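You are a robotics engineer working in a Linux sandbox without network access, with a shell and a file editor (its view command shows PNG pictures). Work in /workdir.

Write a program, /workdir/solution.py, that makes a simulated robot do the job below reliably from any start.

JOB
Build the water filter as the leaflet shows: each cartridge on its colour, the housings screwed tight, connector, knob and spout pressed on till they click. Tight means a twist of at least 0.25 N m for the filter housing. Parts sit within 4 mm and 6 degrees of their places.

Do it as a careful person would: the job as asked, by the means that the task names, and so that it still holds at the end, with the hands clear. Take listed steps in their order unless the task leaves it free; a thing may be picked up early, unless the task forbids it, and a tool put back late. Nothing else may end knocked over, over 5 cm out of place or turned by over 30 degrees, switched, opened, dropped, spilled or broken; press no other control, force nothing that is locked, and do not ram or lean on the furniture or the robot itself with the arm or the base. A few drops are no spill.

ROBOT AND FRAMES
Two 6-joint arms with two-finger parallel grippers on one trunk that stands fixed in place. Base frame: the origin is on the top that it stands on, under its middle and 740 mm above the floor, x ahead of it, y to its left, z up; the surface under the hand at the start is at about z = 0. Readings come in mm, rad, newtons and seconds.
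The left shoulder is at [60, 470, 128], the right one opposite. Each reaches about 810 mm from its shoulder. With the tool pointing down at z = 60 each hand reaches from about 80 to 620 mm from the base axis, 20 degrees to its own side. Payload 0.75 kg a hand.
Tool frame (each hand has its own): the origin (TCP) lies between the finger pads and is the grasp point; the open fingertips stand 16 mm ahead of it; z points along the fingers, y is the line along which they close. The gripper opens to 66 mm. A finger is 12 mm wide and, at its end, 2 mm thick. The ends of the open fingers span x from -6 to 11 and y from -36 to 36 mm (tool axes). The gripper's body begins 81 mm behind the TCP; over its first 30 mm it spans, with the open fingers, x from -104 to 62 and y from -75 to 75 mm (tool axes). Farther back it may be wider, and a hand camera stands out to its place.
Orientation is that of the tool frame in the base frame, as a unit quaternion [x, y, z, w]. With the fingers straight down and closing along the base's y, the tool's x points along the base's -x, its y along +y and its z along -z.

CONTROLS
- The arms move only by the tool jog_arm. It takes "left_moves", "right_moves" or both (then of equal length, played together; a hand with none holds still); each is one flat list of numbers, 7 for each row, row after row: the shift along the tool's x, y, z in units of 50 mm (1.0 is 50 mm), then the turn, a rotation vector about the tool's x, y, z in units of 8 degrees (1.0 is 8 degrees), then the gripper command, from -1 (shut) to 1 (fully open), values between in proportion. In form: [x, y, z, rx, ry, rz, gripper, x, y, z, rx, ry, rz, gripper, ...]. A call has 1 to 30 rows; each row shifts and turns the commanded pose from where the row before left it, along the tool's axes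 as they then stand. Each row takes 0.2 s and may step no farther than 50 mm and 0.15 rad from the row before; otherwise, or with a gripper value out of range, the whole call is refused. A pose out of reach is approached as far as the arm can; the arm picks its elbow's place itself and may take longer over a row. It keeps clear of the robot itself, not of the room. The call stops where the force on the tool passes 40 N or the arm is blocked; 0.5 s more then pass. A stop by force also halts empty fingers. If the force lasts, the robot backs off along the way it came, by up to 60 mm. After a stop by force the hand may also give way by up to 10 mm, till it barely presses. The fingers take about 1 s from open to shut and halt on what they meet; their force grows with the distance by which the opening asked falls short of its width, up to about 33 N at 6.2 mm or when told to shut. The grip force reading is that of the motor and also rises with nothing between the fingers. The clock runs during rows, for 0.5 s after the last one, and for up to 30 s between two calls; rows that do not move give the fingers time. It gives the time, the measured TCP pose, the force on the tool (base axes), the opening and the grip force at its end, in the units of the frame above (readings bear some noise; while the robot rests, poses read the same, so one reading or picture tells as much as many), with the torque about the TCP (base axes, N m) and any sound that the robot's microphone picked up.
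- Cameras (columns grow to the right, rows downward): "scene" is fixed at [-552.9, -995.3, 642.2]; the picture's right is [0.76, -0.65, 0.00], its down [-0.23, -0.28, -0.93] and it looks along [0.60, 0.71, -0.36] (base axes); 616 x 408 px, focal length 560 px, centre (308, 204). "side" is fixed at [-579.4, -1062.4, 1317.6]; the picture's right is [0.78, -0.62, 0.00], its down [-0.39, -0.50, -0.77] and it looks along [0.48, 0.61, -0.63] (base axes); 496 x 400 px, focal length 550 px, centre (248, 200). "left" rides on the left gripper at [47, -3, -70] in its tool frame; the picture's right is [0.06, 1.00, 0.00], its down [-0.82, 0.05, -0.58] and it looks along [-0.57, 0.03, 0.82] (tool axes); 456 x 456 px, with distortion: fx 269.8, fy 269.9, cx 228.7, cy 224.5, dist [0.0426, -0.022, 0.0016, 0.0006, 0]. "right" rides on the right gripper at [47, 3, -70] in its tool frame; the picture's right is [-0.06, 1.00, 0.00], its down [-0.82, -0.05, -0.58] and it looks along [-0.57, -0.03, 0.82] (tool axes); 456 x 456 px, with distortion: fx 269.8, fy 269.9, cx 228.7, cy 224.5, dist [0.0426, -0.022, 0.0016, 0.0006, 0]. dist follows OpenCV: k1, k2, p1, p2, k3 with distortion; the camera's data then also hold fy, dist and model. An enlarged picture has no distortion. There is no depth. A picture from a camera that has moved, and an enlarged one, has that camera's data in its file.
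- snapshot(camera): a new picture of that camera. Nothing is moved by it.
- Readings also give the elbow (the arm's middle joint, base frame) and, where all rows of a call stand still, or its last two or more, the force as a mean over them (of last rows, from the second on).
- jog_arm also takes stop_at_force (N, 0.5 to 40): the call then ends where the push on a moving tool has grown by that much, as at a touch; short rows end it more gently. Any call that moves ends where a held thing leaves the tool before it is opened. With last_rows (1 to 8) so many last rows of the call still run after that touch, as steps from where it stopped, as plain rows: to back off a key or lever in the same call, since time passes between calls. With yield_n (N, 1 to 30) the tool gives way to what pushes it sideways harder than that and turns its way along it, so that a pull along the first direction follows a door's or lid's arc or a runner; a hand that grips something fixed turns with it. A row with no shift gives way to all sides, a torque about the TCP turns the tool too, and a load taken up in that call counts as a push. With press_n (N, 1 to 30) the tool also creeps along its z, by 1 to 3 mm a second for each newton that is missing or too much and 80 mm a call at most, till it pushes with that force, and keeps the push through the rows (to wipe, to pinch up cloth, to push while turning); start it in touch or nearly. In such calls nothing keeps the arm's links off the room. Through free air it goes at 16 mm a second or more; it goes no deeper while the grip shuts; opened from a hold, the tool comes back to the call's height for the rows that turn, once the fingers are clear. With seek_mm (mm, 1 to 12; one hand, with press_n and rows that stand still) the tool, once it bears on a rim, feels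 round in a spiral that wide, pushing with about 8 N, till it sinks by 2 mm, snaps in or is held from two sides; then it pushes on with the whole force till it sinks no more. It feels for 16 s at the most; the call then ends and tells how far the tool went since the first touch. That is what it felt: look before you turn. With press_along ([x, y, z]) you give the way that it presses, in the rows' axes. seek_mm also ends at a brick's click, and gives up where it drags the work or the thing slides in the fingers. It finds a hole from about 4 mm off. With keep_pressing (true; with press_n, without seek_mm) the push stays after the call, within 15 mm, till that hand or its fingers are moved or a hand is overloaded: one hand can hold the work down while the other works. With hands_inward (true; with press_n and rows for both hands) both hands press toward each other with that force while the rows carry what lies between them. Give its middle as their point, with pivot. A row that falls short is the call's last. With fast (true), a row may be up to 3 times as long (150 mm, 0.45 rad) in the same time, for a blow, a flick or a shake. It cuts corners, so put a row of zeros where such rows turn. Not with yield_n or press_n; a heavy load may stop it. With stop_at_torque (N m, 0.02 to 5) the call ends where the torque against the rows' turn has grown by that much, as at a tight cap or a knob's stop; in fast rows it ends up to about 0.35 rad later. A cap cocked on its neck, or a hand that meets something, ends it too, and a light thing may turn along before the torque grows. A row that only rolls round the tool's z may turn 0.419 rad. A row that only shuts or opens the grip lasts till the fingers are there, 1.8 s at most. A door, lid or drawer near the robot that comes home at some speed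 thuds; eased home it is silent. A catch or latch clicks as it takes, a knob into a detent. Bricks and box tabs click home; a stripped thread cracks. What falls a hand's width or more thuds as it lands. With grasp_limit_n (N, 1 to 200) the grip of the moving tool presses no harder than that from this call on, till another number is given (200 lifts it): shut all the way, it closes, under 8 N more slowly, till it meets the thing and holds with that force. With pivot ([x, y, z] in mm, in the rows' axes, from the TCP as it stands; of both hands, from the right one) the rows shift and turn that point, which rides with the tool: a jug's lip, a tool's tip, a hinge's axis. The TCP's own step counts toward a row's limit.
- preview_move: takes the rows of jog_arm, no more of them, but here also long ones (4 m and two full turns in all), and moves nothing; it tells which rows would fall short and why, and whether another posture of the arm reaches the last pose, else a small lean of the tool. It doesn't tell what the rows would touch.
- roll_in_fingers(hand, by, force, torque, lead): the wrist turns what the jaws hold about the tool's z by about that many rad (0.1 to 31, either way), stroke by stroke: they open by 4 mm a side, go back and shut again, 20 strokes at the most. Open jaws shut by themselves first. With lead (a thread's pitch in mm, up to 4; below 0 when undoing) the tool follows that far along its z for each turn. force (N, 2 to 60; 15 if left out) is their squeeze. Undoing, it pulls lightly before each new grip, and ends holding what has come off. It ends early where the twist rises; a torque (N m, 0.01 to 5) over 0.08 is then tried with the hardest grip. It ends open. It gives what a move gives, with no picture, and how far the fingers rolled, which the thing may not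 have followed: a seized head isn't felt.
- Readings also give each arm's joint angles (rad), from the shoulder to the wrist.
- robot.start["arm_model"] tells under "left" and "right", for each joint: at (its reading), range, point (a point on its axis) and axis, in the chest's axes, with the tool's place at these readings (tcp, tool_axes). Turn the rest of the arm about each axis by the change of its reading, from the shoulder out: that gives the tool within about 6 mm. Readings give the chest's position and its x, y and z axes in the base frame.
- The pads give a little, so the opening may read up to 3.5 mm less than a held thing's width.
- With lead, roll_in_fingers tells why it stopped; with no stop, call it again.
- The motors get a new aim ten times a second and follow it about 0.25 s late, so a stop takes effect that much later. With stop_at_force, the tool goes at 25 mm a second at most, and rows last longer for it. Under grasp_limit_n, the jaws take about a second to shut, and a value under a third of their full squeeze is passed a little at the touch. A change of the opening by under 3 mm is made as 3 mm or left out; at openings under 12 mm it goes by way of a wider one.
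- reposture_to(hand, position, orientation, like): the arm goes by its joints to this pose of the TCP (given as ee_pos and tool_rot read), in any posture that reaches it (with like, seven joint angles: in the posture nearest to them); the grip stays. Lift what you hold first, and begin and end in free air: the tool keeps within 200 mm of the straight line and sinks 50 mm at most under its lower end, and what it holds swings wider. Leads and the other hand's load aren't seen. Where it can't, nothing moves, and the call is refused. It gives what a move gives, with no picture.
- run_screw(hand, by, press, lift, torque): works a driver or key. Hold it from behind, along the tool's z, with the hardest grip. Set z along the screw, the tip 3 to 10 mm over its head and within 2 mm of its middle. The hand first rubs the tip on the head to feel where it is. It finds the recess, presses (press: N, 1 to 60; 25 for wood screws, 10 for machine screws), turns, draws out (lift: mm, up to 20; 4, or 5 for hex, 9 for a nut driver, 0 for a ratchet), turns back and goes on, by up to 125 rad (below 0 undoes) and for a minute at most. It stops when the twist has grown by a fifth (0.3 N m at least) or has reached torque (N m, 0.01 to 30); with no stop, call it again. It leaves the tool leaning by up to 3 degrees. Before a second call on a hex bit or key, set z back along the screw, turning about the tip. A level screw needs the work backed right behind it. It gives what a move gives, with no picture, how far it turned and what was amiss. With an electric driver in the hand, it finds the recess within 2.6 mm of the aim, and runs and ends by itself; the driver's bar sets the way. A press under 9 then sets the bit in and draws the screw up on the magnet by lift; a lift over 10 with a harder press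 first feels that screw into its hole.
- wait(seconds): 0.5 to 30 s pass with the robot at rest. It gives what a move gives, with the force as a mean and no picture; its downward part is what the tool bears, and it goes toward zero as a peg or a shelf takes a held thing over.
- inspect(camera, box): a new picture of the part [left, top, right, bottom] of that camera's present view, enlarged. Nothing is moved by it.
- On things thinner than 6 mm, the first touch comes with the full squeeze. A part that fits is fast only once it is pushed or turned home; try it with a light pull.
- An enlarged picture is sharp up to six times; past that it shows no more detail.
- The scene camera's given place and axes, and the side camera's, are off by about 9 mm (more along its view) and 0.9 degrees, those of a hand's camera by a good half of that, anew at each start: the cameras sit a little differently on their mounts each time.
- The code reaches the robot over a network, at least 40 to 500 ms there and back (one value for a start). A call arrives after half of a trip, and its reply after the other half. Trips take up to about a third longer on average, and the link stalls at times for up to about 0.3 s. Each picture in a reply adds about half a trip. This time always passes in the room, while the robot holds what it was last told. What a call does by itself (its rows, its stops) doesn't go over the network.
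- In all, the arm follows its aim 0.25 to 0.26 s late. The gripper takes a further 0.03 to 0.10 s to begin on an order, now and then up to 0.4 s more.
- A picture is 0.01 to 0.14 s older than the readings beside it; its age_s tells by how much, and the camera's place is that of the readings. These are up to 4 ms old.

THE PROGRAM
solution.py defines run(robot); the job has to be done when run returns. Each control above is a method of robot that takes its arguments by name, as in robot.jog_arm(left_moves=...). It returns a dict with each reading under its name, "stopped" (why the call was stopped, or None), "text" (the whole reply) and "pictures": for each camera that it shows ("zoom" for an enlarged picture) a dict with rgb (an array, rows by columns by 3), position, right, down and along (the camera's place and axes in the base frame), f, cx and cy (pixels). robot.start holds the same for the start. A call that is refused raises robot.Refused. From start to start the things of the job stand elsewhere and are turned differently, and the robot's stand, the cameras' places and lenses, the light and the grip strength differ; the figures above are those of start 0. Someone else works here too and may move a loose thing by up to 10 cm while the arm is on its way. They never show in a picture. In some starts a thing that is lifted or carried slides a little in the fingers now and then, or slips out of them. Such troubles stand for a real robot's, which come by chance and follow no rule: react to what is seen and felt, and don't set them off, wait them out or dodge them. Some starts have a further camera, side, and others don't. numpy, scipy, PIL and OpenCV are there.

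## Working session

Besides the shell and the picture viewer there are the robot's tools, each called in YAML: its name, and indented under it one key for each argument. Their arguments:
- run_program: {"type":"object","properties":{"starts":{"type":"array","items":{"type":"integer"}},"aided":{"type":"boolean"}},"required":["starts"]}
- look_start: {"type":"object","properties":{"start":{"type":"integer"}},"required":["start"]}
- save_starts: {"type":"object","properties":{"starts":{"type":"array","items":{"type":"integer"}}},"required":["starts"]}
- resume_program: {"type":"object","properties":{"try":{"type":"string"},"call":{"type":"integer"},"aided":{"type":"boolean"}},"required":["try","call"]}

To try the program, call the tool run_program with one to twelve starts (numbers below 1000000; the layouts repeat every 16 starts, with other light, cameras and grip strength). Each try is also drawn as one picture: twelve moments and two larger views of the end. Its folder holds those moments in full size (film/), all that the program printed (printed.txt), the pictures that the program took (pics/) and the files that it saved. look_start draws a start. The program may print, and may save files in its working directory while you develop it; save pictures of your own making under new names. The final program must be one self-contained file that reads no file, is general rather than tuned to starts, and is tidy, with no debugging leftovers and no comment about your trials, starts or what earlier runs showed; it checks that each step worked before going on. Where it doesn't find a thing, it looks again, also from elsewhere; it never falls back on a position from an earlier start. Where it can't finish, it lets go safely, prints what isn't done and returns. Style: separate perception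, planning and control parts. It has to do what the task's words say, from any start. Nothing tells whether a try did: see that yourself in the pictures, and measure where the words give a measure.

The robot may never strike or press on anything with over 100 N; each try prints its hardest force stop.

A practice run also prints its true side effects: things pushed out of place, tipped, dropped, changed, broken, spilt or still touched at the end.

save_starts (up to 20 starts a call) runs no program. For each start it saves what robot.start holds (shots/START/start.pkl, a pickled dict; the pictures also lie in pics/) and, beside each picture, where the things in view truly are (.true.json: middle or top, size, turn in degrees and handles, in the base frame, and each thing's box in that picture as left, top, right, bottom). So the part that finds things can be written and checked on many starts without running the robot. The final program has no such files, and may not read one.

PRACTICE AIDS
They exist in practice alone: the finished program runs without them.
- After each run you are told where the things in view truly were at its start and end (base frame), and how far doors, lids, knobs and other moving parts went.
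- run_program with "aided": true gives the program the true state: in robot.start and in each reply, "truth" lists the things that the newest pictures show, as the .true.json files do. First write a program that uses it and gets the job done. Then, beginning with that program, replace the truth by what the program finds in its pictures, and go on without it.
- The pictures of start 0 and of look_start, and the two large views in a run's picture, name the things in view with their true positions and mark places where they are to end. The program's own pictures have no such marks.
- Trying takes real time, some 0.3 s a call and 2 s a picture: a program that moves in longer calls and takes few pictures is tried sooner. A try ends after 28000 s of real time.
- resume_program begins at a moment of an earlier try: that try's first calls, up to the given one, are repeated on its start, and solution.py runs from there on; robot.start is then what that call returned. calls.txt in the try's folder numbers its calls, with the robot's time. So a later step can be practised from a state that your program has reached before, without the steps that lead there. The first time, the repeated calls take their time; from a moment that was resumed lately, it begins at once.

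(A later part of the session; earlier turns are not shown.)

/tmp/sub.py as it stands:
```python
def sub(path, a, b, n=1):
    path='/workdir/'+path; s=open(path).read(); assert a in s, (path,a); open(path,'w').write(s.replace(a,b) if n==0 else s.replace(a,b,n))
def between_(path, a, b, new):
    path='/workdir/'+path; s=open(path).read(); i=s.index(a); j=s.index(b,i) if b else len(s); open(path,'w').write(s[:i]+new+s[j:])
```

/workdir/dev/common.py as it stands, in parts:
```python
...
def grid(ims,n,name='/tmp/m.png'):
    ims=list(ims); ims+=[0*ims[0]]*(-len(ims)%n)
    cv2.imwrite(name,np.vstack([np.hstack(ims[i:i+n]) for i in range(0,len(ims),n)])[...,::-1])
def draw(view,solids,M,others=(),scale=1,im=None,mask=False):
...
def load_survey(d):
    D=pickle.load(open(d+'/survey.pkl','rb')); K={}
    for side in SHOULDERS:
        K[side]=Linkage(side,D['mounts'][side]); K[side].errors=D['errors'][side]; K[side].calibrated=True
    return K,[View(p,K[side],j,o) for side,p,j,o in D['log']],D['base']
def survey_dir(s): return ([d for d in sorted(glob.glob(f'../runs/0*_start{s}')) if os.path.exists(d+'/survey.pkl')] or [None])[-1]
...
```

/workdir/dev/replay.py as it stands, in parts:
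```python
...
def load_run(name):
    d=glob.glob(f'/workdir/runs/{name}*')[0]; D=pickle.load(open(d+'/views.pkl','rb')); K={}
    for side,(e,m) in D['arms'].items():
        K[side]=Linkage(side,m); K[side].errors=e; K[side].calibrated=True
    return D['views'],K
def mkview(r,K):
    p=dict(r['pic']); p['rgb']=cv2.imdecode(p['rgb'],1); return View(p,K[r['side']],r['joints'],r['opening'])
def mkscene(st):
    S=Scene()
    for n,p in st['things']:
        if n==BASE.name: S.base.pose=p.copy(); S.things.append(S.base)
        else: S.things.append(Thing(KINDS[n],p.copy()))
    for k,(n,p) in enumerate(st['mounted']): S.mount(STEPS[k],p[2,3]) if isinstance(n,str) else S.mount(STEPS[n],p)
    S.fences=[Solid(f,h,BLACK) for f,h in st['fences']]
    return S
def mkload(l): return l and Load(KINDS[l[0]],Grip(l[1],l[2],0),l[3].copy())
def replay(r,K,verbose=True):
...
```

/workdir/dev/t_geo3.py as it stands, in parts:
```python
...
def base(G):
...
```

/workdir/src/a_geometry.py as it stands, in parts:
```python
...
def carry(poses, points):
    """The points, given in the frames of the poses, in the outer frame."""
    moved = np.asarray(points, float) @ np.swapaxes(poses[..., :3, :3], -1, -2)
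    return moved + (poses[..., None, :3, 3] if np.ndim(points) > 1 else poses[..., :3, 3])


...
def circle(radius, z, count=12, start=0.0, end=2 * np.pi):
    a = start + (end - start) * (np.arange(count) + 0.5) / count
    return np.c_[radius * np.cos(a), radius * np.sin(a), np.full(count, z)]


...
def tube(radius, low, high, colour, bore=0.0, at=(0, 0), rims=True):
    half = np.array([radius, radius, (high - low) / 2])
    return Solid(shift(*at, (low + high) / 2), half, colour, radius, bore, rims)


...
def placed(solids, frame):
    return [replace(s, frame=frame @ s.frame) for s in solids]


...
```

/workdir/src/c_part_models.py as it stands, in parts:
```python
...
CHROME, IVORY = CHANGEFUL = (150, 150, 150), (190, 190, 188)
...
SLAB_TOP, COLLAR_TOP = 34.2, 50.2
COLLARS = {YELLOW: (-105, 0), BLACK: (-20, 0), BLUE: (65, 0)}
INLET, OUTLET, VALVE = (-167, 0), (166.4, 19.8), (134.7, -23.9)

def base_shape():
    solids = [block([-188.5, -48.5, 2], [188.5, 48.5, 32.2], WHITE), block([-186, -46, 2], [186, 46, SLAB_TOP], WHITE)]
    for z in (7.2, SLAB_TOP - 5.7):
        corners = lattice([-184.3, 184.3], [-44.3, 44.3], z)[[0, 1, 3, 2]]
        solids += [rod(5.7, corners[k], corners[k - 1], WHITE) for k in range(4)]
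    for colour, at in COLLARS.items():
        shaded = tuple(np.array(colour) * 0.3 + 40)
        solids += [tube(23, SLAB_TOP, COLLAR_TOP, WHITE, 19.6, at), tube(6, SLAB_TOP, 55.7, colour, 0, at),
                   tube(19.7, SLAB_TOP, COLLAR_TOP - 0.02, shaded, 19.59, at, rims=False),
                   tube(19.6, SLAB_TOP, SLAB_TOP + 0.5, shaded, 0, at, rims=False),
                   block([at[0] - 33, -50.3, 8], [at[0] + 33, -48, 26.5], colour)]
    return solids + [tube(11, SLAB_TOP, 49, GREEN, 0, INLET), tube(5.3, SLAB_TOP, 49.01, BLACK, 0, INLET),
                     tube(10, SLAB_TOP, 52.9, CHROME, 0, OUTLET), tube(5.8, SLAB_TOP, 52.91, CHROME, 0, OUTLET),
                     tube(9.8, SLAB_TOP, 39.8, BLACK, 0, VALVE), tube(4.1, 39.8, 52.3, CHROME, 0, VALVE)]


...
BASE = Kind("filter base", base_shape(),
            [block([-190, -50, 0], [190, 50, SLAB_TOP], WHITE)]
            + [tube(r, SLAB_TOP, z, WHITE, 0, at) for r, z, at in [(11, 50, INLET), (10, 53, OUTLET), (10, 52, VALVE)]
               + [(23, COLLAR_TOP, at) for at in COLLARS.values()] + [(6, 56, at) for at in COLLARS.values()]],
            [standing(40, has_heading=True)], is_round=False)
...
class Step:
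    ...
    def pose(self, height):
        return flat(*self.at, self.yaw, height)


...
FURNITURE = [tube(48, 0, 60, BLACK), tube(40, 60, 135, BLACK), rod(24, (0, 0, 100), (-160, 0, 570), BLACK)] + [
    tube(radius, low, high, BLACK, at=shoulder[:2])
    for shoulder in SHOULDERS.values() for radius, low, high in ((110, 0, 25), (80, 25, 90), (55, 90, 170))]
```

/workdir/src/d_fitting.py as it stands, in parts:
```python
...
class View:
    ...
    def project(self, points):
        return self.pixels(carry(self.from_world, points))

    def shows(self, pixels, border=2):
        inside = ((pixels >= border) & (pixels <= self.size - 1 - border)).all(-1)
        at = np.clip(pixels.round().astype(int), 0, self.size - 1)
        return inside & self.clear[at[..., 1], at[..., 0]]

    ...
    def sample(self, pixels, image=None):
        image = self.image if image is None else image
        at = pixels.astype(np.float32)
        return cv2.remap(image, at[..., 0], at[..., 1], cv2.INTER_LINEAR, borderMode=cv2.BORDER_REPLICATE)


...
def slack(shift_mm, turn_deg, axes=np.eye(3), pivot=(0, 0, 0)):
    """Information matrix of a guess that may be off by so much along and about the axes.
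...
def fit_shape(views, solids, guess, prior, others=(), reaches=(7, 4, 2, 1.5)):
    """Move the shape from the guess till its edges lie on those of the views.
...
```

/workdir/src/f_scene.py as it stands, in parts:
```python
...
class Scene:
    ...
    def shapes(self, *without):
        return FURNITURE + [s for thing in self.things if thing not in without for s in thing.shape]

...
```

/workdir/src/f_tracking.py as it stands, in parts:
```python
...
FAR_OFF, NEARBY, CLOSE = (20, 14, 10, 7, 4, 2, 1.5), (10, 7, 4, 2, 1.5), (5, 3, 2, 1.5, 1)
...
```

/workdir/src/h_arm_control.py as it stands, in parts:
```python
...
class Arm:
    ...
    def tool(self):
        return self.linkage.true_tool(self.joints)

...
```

```bash
cd /workdir; sed -n '/STEP 11/,$p' runs/038_start3/trace.txt | cut -c1-200 | head -90 | awk 'NR<8 || NR>28'; cd dev; python3 t19.py 038 | cut -c1-140; python3 replay.py 038 3 7 9 10 11 12
```

```text
STEP 11 call 1125 t 1409 real 204
 plan filter spout at [ 514. -363.] R slope 90 cost 0.4 
  > pick 1125
  > approach 1125
   track #8 True 0.74/0.49/74 d[-2.8  0.1 -0.5] r[ 0.3  0.5 -0.5] at [ 512.4 -363.   118.7] TRUE [ 504. -369.   85.] y-41 t3 z[4.0, 167.0]
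      1129 adv16.0 left67.3 off2.9 tw0.5 push-11(3) lag-2.2 lat2 w27.6
      1130 adv16.0 left45.0 off0.8 tw0.4 push0(3) lag-8.4 lat5 w27.6
      1152 adv14.0 left60.7 off2.0 tw1.0 push-12(2) lag-13.5 lat10 w9.0
      1153 adv14.0 left46.3 off0.5 tw0.6 push-0(1) lag-14.0 lat10 w9.0
      1154 adv10.6 left34.7 off1.3 tw0.5 push0(2) lag-14.9 lat10 w9.0
      1155 adv4.3 left33.1 off1.4 tw0.7 push1(2) lag-12.3 lat8 w9.0
      1156 adv3.3 left31.5 off0.6 tw0.6 push0(2) lag-10.6 lat7 w9.0
      1157 adv2.4 left30.8 off0.2 tw0.5 push-3(-1) lag-8.8 lat2 w9.0
      1158 adv2.1 left30.8 off0.2 tw0.5 push-1(1) lag-6.7 lat0 w9.0
      1159 adv2.1 left30.7 off1.1 tw0.7 push1(2) lag-4.7 lat2 w9.0
      1160 adv2.0 left29.8 off2.4 tw0.7 push1(2) lag-3.6 lat2 w9.0
      1161 adv1.5 left26.6 off0.8 tw0.1 push-2(0) lag-5.2 lat3 w9.0
   track_base #11 True 0.71/0.55/120 d[0.2 0.5 0.9] r[-0.1 -0.1  0. ] at [296.2  49.2  30.3] TRUE [295.  50.  29.] y-90 t0 z[0.0, 58.0]
   track_load #11 True 0.79/0.00/175 d[1.5 0.1 0.3] r[-0.1  0.5  0. ] at [ 295.3 -118.8  177. ] TRUE [ 284. -118.  146.] y-89 t0 z[66.0, 225.0]
  > enter 1162
      1163 adv2.5 left23.2 off1.1 tw0.4 push1(3) lag-4.7 lat1 w9.0
      1164 adv2.3 left22.0 off0.2 tw0.5 push1(2) lag-3.5 lat1 w9.0
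      1165 adv1.7 left20.0 off0.4 tw0.5 push0(2) lag-3.9 lat2 w9.0
      1166 adv1.5 left18.8 off0.5 tw0.5 push1(3) lag-3.6 lat1 w9.0
      1167 adv2.0 left16.3 off0.7 tw0.4 push0(3) lag-4.1 lat2 w9.0
      1168 adv1.5 left13.3 off1.7 tw0.3 push-1(2) lag-5.6 lat2 w9.0
      1169 adv4.0 left12.7 off0.8 tw0.6 push9(11) lag-2.2 lat4 w9.0
      1170 adv2.0 left12.7 off1.8 tw0.8 push9(12) lag-0.2 lat4 w9.0
      1171 adv2.0 left12.7 off2.9 tw1.3 push11(14) lag1.8 lat4 w9.0
      1172 adv2.0 left12.6 off3.2 tw1.4 push11(14) lag3.7 lat4 w9.0
      1173 adv2.0 left12.7 off3.6 tw1.7 push14(17) lag5.8 lat4 w9.0
      1174 adv2.0 left12.8 off3.9 tw2.1 push16(19) lag7.9 lat4 w9.0
      1175 adv2.0 left12.6 off2.7 tw1.1 push13(15) lag9.7 lat5 w9.0
      1176 adv2.0 left12.6 off2.7 tw1.1 push18(21) lag11.7 lat0 w9.0
      1177 adv2.0 left10.4 off2.1 tw1.1 push16(19) lag11.5 lat2 w9.0
      1178 adv2.0 left9.2 off3.0 tw1.3 push20(23) lag12.3 lat3 w8.7
      1179 adv2.0 left7.2 off2.5 tw1.3 push20(23) lag12.3 lat3 w8.7
      1180 adv2.0 left5.6 off2.8 tw1.3 push20(22) lag12.7 lat3 w8.7
      1181 adv2.0 left2.6 off2.2 tw1.3 push21(24) lag11.7 lat4 w8.7
      1182 adv2.0 left0.2 off1.7 tw1.3 push21(24) lag11.3 lat4 w8.7
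      1183 adv2.0 left-0.6 off2.2 tw1.4 push21(23) lag12.5 lat3 w8.7
      1184 adv2.0 left-2.1 off2.3 tw1.5 push21(23) lag13.0 lat3 w8.7
      1185 adv2.0 left-4.2 off1.7 tw1.5 push20(23) lag12.9 lat4 w8.7
      1186 adv2.0 left-5.5 off1.6 tw1.4 push20(23) lag13.6 lat3 w8.7
      1187 adv2.0 left-6.2 off2.2 tw1.5 push20(23) lag14.9 lat2 w8.7
      1188 adv2.0 left-8.5 off1.8 tw1.5 push20(23) lag14.6 lat2 w8.7
  enter False left -8.5 push 20 call 1188
      1189 adv7.0 left43.8 off3.0 tw0.3 push-28(-14) lag-7.3 lat3 w8.7
      1190 adv7.0 left43.9 off4.2 tw1.2 push-21(-7) lag-0.2 lat4 w8.7
      1191 adv7.0 left43.9 off5.0 tw1.5 push-15(-1) lag6.8 lat2 w8.7
      1192 adv7.0 left41.1 off4.6 tw1.5 push-11(3) lag11.0 lat5 w8.7
      1193 adv8.9 left38.1 off2.0 tw1.1 push-11(3) lag16.9 lat1 w8.7
      1194 adv11.3 left29.6 off1.0 tw0.9 push-10(4) lag19.8 lat3 w8.7
      1195 adv18.2 left12.0 off2.6 tw0.4 push-0(4) lag20.3 lat1 w8.7
      1196 adv12.0 left-0.2 off1.3 tw0.3 push-0(4) lag20.2 lat1 w8.7
      1197 adv4.5 left35.4 off2.6 tw0.6 push0(3) lag-15.4 lat10 w8.7
      1198 adv4.6 left32.2 off0.4 tw0.3 push-1(1) lag-14.0 lat9 w8.7
      1199 adv2.9 left27.9 off0.2 tw0.3 push-1(1) lag-15.5 lat10 w8.7
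      1200 adv1.5 left27.1 off0.1 tw0.3 push0(2) lag-14.8 lat9 w8.7
   track_base #12 True 0.72/0.57/123 d[ 0.   0.  -0.2] r[-0.  0. -0.] at [296.2  49.3  30.1] TRUE [295.  50.  29.] y-90 t0 z[0.0, 58.0]
   track_load #12 True 0.63/0.00/177 d[ 1.3 -0.8  0.3] r[ 0.3  0.5 -0. ] at [ 294.1 -117.2  178.8] TRUE [ 282. -117.  169.] y-89 t2 z[88.0, 250.0]
  > enter 1201
      1202 adv2.5 left26.8 off2.4 tw0.8 push-1(1) lag-12.4 lat7 w8.7
      1203 adv2.5 left25.9 off0.8 tw0.5 push-2(0) lag-10.8 lat4 w8.7
      1204 adv2.5 left25.4 off0.8 tw0.4 push-2(-0) lag-8.9 lat4 w8.7
      1205 adv2.5 left22.8 off0.7 tw0.3 push1(3) lag-9.0 lat5 w8.7
      1206 adv2.1 left22.5 off0.0 tw0.4 push-0(2) lag-7.2 lat3 w8.7
      1207 adv1.9 left19.6 off0.7 tw0.4 push-0(1) lag-8.2 lat3 w8.7
      1208 adv0.0 left19.5 off0.7 tw0.4 push0(1) lag-8.3 lat4 w8.7
038 2 connector (True, True) far   along -0.2 side 0.1 z -0.7 elev 19 [ 0.3 -2.4  0. ] [-0.  -2.7 -0.6] tilt 0.5/1
038 3 connector (False, True) close along 0.1 side 0.5 z -0.3 elev 9 [ 0.3 -2.4  0. ] [-0.1 -2.1 -0.3] tilt 0.5/1
038 4 connector (True, True) close along -1.0 side 0.1 z -0.2 elev 10 [ 1.1 -1.6  0.2] [ 0.1 -2.3  0. ] tilt 0.4/0
038 5 connector (False, True) close along -1.2 side -0.1 z 0.2 elev 10 [ 1.1 -1.6  0.2] [ 0.1 -2.6  0.4] tilt 0.4/0
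038 6 connector (True, True) close along -0.6 side -0.2 z -0.1 elev 10 [ 1.2 -1.5 -0. ] [ 0.7 -1.9 -0.1] tilt 0.5/0
038 7 connector (False, True) close along -1.0 side -0.5 z 0.3 elev 9 [ 1.2 -1.5 -0. ] [ 0.6 -2.4  0.3] tilt 0.3/0
[('track_base', False), ('track_load', True)]
[('track_base', False), ('track_load', True)]
[('track', True)]
[('track_base', True), ('track_load', True)]
[('track_base', True), ('track_load', True)]
[('track_base', True), ('track_load', True)]
```

View /tmp/m.png

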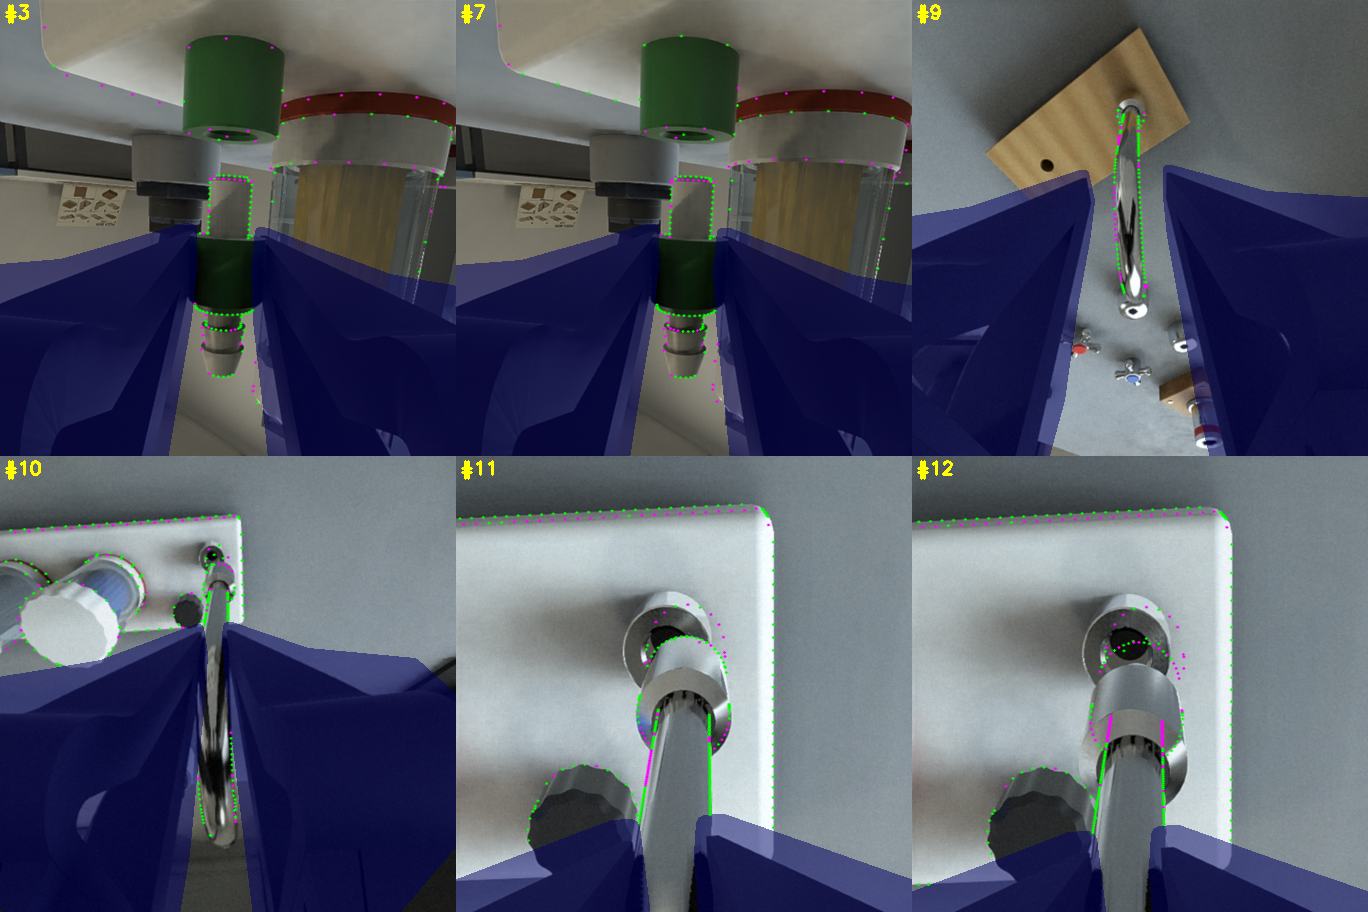

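```bash
cd /workdir; grep -B22 'HEARD snap' runs/036_start3/trace.txt | cut -c1-100 | tail -16; grep -B30 'HEARD snap' runs/037_start3/trace.txt | cut -c1-100|tail -24;  grep -B30 'HEARD snap' runs/038_start3/trace.txt | cut -c1-100|tail -27; grep -B5 'enter False' runs/038_start3/trace.txt | head -28 | cut -c1-100
```

```text
      957 adv2.5 left19.5 off1.0 tw0.4 push-0(3) lag-2.7 lat2 w26.7
      958 adv2.5 left16.6 off0.3 tw0.4 push-0(2) lag-3.1 lat1 w26.7
      959 adv1.5 left15.4 off0.3 tw0.4 push-1(1) lag-2.8 lat1 w26.7
      960 adv1.5 left13.8 off0.3 tw0.4 push0(2) lag-2.9 lat0 w26.7
      961 adv2.0 left12.1 off0.5 tw0.4 push0(3) lag-2.6 lat1 w26.7
      962 adv1.5 left10.2 off0.3 tw0.4 push-0(2) lag-3.0 lat2 w26.7
      963 adv1.5 left8.7 off0.3 tw0.4 push0(2) lag-3.0 lat1 w26.7
      964 adv3.1 left5.7 off0.3 tw0.4 push1(3) lag-2.8 lat1 w26.7
      965 adv1.5 left4.3 off0.2 tw0.4 push0(3) lag-2.7 lat2 w26.7
      966 adv1.5 left2.7 off0.5 tw0.4 push0(3) lag-2.8 lat2 w26.7
      967 adv2.0 left0.3 off0.6 tw0.4 push-1(2) lag-3.2 lat2 w26.7
      968 adv2.0 left-0.1 off0.7 tw0.5 push4(7) lag-1.6 lat2 w26.7
      969 adv2.0 left-0.2 off0.9 tw0.5 push8(11) lag0.3 lat0 w26.7
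      970 adv2.0 left-0.4 off0.8 tw0.6 push12(14) lag2.1 lat2 w26.7
      971 adv2.0 left-0.4 off0.7 tw0.7 push14(16) lag4.1 lat2 w26.7
  HEARD snap call 972
      1291 adv3.7 left27.9 off1.3 tw0.6 push1(2) lag0.7 lat2 w17.4
      1292 adv2.1 left25.9 off0.6 tw0.4 push3(3) lag0.8 lat1 w17.4
      1293 adv1.5 left24.0 off0.9 tw0.3 push1(3) lag0.4 lat2 w17.4
   track_base #18 True 0.67/0.56/72 d[-0.1  0.4  0. ] r[ 0.  -0.  -0.1] at [296.3  49.3  28.8] TRUE 
   track_load #18 True 0.58/0.00/120 0.57/0.00/120 d[ 0.1 -0.  -0.1] r[ 0.  0. -0.] at [297.  215.8 
  > enter 1294
      1295 adv2.5 left20.8 off1.5 tw0.2 push0(2) lag-0.2 lat2 w17.4
      1296 adv2.5 left18.2 off0.7 tw0.2 push-0(2) lag-0.3 lat1 w17.4
      1297 adv1.5 left16.9 off0.4 tw0.2 push0(3) lag-0.1 lat1 w17.4
      1298 adv1.5 left14.0 off0.8 tw0.3 push-1(1) lag-1.5 lat1 w17.4
      1299 adv0.0 left13.9 off0.8 tw0.3 push-1(1) lag-1.6 lat1 w17.4
      1300 adv0.0 left13.7 off1.0 tw0.4 push-1(1) lag-1.8 lat3 w17.4
      1301 adv0.0 left12.9 off1.0 tw0.4 push-2(1) lag-2.6 lat5 w17.4
      1302 adv0.0 left12.4 off1.2 tw0.7 push-2(0) lag-3.1 lat8 w17.4
      1303 adv0.0 left12.5 off0.1 tw0.6 push-2(1) lag-3.0 lat6 w17.4
      1304 adv1.5 left11.6 off0.9 tw0.3 push0(3) lag-2.4 lat1 w17.4
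      1305 adv4.0 left11.2 off1.4 tw0.3 push7(9) lag1.3 lat1 w17.4
      1306 adv4.0 left11.2 off1.4 tw0.3 push12(15) lag5.3 lat4 w17.4
      1307 adv2.0 left11.2 off1.6 tw0.2 push15(17) lag7.2 lat6 w17.4
      1308 adv2.0 left6.4 off2.1 tw0.5 push3(6) lag4.5 lat3 w17.4
      1309 adv2.0 left3.8 off1.9 tw0.5 push12(14) lag3.8 lat8 w17.4
      1310 adv2.0 left3.4 off2.2 tw0.6 push14(16) lag5.4 lat8 w17.4
      1311 adv2.0 left3.1 off2.1 tw0.7 push16(18) lag7.1 lat8 w17.4
  HEARD snap call 1312
      1094 adv1.7 left26.7 off1.4 tw0.6 push1(3) lag0.4 lat2 w17.4
      1095 adv1.5 left24.7 off0.6 tw0.1 push0(2) lag-0.1 lat1 w17.4
      1096 adv1.5 left23.4 off0.3 tw0.2 push1(3) lag0.0 lat2 w17.4
   track_base #7 False 0.44/0.60/53 d[0. 0. 0.] r[0. 0. 0.] at [298.5  48.5  29.5] TRUE [295.  50.  
   track_load #7 True 0.71/0.00/99 d[ 0. -0.  0.] r[ 0.  -0.1 -0. ] at [297.6 214.6  82.9] TRUE [297
  > enter 1097
      1098 adv2.5 left21.0 off1.5 tw0.5 push-0(2) lag0.1 lat4 w17.4
      1099 adv2.5 left18.9 off1.7 tw0.5 push0(2) lag0.5 lat0 w17.4
      1100 adv1.6 left16.3 off1.9 tw0.6 push0(2) lag-0.5 lat2 w17.4
      1101 adv0.0 left15.7 off2.5 tw0.7 push-0(2) lag-1.1 lat5 w17.4
      1102 adv0.0 left14.3 off0.8 tw0.2 push-1(1) lag-2.4 lat1 w17.4
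      1103 adv0.0 left14.4 off0.9 tw0.3 push-1(2) lag-2.3 lat3 w17.4
      1104 adv0.0 left14.1 off1.2 tw0.3 push-1(1) lag-2.6 lat0 w17.4
      1105 adv0.0 left14.0 off1.2 tw0.3 push-2(1) lag-2.7 lat2 w17.4
      1106 adv0.0 left13.7 off1.1 tw0.3 push-3(-1) lag-3.1 lat4 w17.4
      1107 adv1.5 left12.5 off0.7 tw0.5 push-2(0) lag-2.7 lat5 w17.4
      1108 adv1.5 left12.1 off0.2 tw0.4 push0(2) lag-1.6 lat1 w17.4
      1109 adv1.5 left12.1 off0.1 tw0.4 push2(4) lag-0.1 lat2 w17.4
      1110 adv1.5 left12.0 off0.3 tw0.5 push4(6) lag1.3 lat0 w17.4
      1111 adv1.5 left10.8 off1.0 tw0.5 push4(6) lag1.6 lat2 w17.4
      1112 adv4.0 left9.0 off1.0 tw0.7 push8(10) lag3.7 lat4 w17.4
      1113 adv2.0 left6.3 off1.1 tw0.8 push5(7) lag3.1 lat1 w17.4
      1114 adv2.0 left5.5 off1.1 tw0.8 push8(10) lag4.2 lat4 w17.4
      1115 adv2.0 left5.2 off1.1 tw0.8 push10(12) lag5.9 lat2 w17.4
      1116 adv2.0 left4.8 off1.3 tw0.9 push12(13) lag7.5 lat2 w17.4
      1117 adv2.0 left4.0 off1.4 tw1.0 push16(18) lag8.7 lat6 w17.4
  HEARD snap call 1118
      1025 adv1.5 left12.7 off0.2 tw0.4 push-0(2) lag-1.9 lat5 w17.4
      1026 adv1.5 left12.3 off0.4 tw0.4 push4(6) lag-0.8 lat9 w17.4
      1027 adv1.5 left12.3 off0.4 tw0.4 push6(8) lag0.7 lat7 w17.4
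      1028 adv1.5 left12.2 off0.5 tw0.3 push7(9) lag2.1 lat6 w17.4
      1029 adv1.5 left12.2 off0.4 tw0.6 push8(10) lag3.6 lat5 w17.4
  enter False left 12.2 push 8 call 1029
--
      1042 adv1.5 left16.4 off0.5 tw0.2 push0(2) lag-0.4 lat2 w17.4
      1043 adv2.0 left14.6 off0.3 tw0.2 push0(2) lag-0.3 lat1 w17.4
      1044 adv2.0 left12.7 off0.5 tw0.2 push0(2) lag-0.2 lat2 w17.4
      1045 adv1.5 left11.8 off0.3 tw0.2 push5(7) lag0.4 lat3 w17.4
      1046 adv1.5 left11.8 off0.3 tw0.4 push7(9) lag1.9 lat4 w17.4
  enter False left 11.8 push 7 call 1046
--
      1062 adv1.5 left15.6 off0.2 tw0.4 push1(2) lag-1.8 lat6 w17.4
      1063 adv2.0 left14.3 off0.8 tw0.3 push1(2) lag-1.0 lat3 w17.4
      1064 adv1.8 left13.8 off1.8 tw0.4 push2(4) lag0.3 lat1 w17.4
      1065 adv1.6 left13.8 off2.2 tw0.4 push4(5) lag1.8 lat3 w17.4
      1066 adv1.5 left13.8 off2.2 tw1.0 push7(9) lag3.4 lat4 w17.4
  enter False left 13.8 push 7 call 1066
--
      1082 adv2.0 left15.8 off0.3 tw0.1 push-1(1) lag0.4 lat2 w17.4
      1083 adv2.0 left14.0 off0.9 tw0.2 push-1(1) lag0.6 lat2 w17.4
      1084 adv1.6 left12.6 off0.8 tw0.2 push3(5) lag0.9 lat1 w17.4
      1085 adv1.5 left12.5 off0.9 tw0.1 push6(8) lag2.3 lat2 w17.4
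      1086 adv1.5 left12.5 off1.0 tw0.3 push8(10) lag3.7 lat5 w17.4
  enter False left 12.5 push 8 call 1086
--
```

```bash
cd /workdir/dev; cat > t20.py <<'EOF'
exec(open('/workdir/dev/replay.py').read())
# mean rectified pictures of the seats, from the calibration views of all surveys
spots=[(INLET,49),(INLET,34.2),(OUTLET,52.9),(OUTLET,34.2),(VALVE,52.3),(VALVE,39.8)]
acc=[[] for _ in spots]
for s in range(16):
    d=survey_dir(s)
    if not d: continue
    K,V,B=load_survey(d)
    for v in V:
        if not v.shows(v.project(carry(B,[0,0,34]))) or v.pose[2,2]>-0.7: continue
        f=fit_shape([v],BASE.shape,B,slack(3,1),FURNITURE,(4,2,1.5,1))
        if f.score<0.6: continue
        for k,(at,z) in enumerate(spots):
            g=np.stack(np.meshgrid(np.arange(-16,16,.08)+at[0],np.arange(16,-16,-.08)+at[1],[z]),-1)[:,:,0]
            px=v.project(carry(f.pose,g.reshape(-1,3))).reshape(400,400,2)
            if v.shows(px).all(): acc[k].append(v.sample(px,v.rgb).astype('f4'))
ims=[]
for a,r in zip(acc,(11,11,10,10,4.1,9.8)):
    im=np.mean(a,0); im=np.clip(im*1.2,0,255).astype('u1'); print(len(a))
    for rr in (r,5.3):
        for p in circle(rr/.08,0,60): cv2.circle(im,(int(200+p[0]),int(200+p[1])),1,(255,0,255),-1)
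    im[200,::5]=im[::5,200]=(255,255,0); ims.append(im)
grid([ims[i] for i in (0,2,4,1,3,5)],3)
EOF
time python3 t20.py
```

```text
71
74
77
79
79
82
real	0m22.926s
user	0m41.968s
sys	0m1.736s
```

View /tmp/m.png

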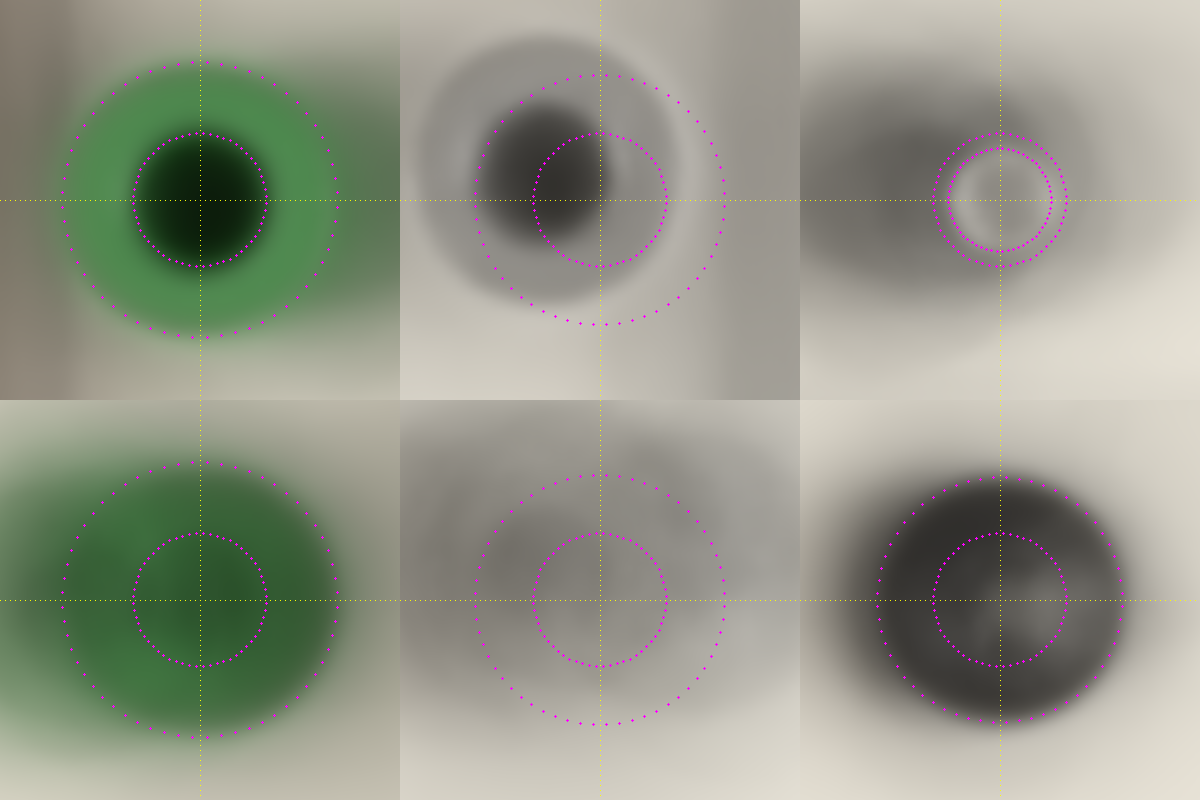

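```bash
cd /workdir/dev; sed -i 's/^spots=.*/OUTLET=(162,22); spots=[(OUTLET,z) for z in (50,52,54)]+[(INLET,z) for z in (48,50,52)]/; s/(11,11,10,10,4.1,9.8)/(10.5,10.5,10.5,11,11,11)/; s/grid(\[ims\[i\].*/grid(ims,3)/; s/v.pose\[2,2\]>-0.7/v.pose[2,2]>-0.5/' t20.py; sed -i 's/print(len(a))/print(len(a),(np.linalg.norm(np.gradient(cv2.GaussianBlur(im.mean(2),(0,0),3)),axis=0)**2).mean())/' t20.py;  python3 t20.py
```

```text
130 0.4656798323284158
130 0.6022908321610893
130 0.48800716449623416
119 0.5920651570150747
118 0.5151430394252897
118 0.37830619062077014
```

View /tmp/m.png

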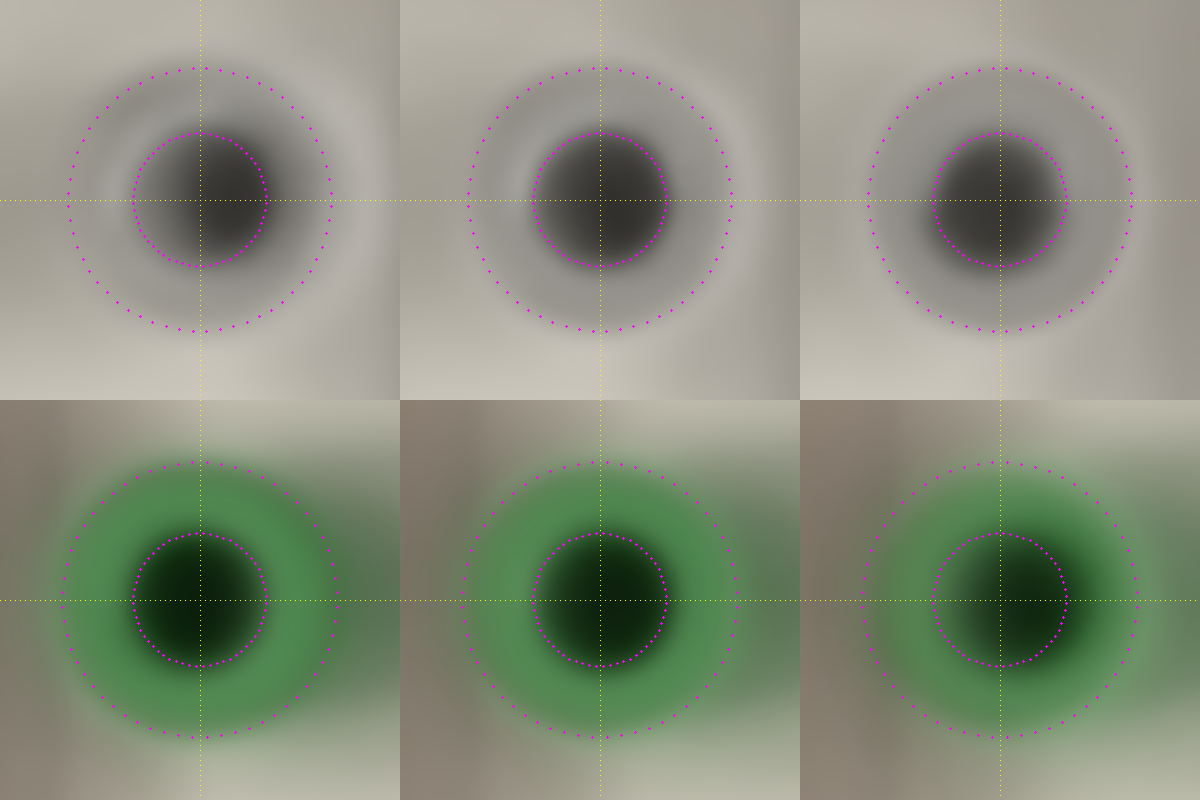

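```bash
cd /workdir; cat > /tmp/e.py <<'EOF'
exec(open('/tmp/sub.py').read())
sub('src/c_part_models.py','(-167, 0), (166.4, 19.8), (134.7, -23.9)','(-167, 0), (162, 22), (135, -24)')
sub('src/c_part_models.py','tube(10, SLAB_TOP, 52.9, CHROME, 0, OUTLET), tube(5.8, SLAB_TOP, 52.91, CHROME, 0, OUTLET)','tube(10.8, SLAB_TOP, 53, CHROME, 0, OUTLET), tube(5.4, SLAB_TOP, 53.01, CHROME, 0, OUTLET)')
sub('src/c_part_models.py','(10, 53, OUTLET)','(11, 53, OUTLET)')
EOF
python3 /tmp/e.py; cd dev; cat > t18.py <<'EOF'
exec(open('/workdir/dev/replay.py').read())
ims=[]
for run,n,box in (('038',3,(130,0,456,200)),('037',18,(130,0,456,200)),('038',12,(30,30,356,230)),('038',11,(30,100,356,300))):
    R,K=load_run(run)
    v=mkview(R[n],K); name,st,a,b=R[n]['uses'][0]; S=mkscene(st); l=mkload(a)
    held=placed(l.kind.shape,v.tool@l.pose)
    f=fit_shape([v],S.base.kind.shape,S.base.pose,slack(3,1),S.shapes(S.base)+held,NEARBY); print(f.score,f.count,f.pose[:3,3])
    im=draw(v,S.base.kind.shape,f.pose,S.shapes(S.base)+held,scale=2)
    ims.append(np.clip(im[box[1]*2:box[3]*2,box[0]*2:box[2]*2]*1.2,0,255).astype('u1'))
grid(ims,2)
EOF
python3 t18.py
```

```text
0.4980264147188292 47 [298.1   48.98  -0.17]
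0.6502721468665715 70 [296.49  49.49  -0.44]
0.7124260724756909 126 [296.31  49.34   2.02]
0.7145143500178042 123 [296.25  49.22   1.81]
```

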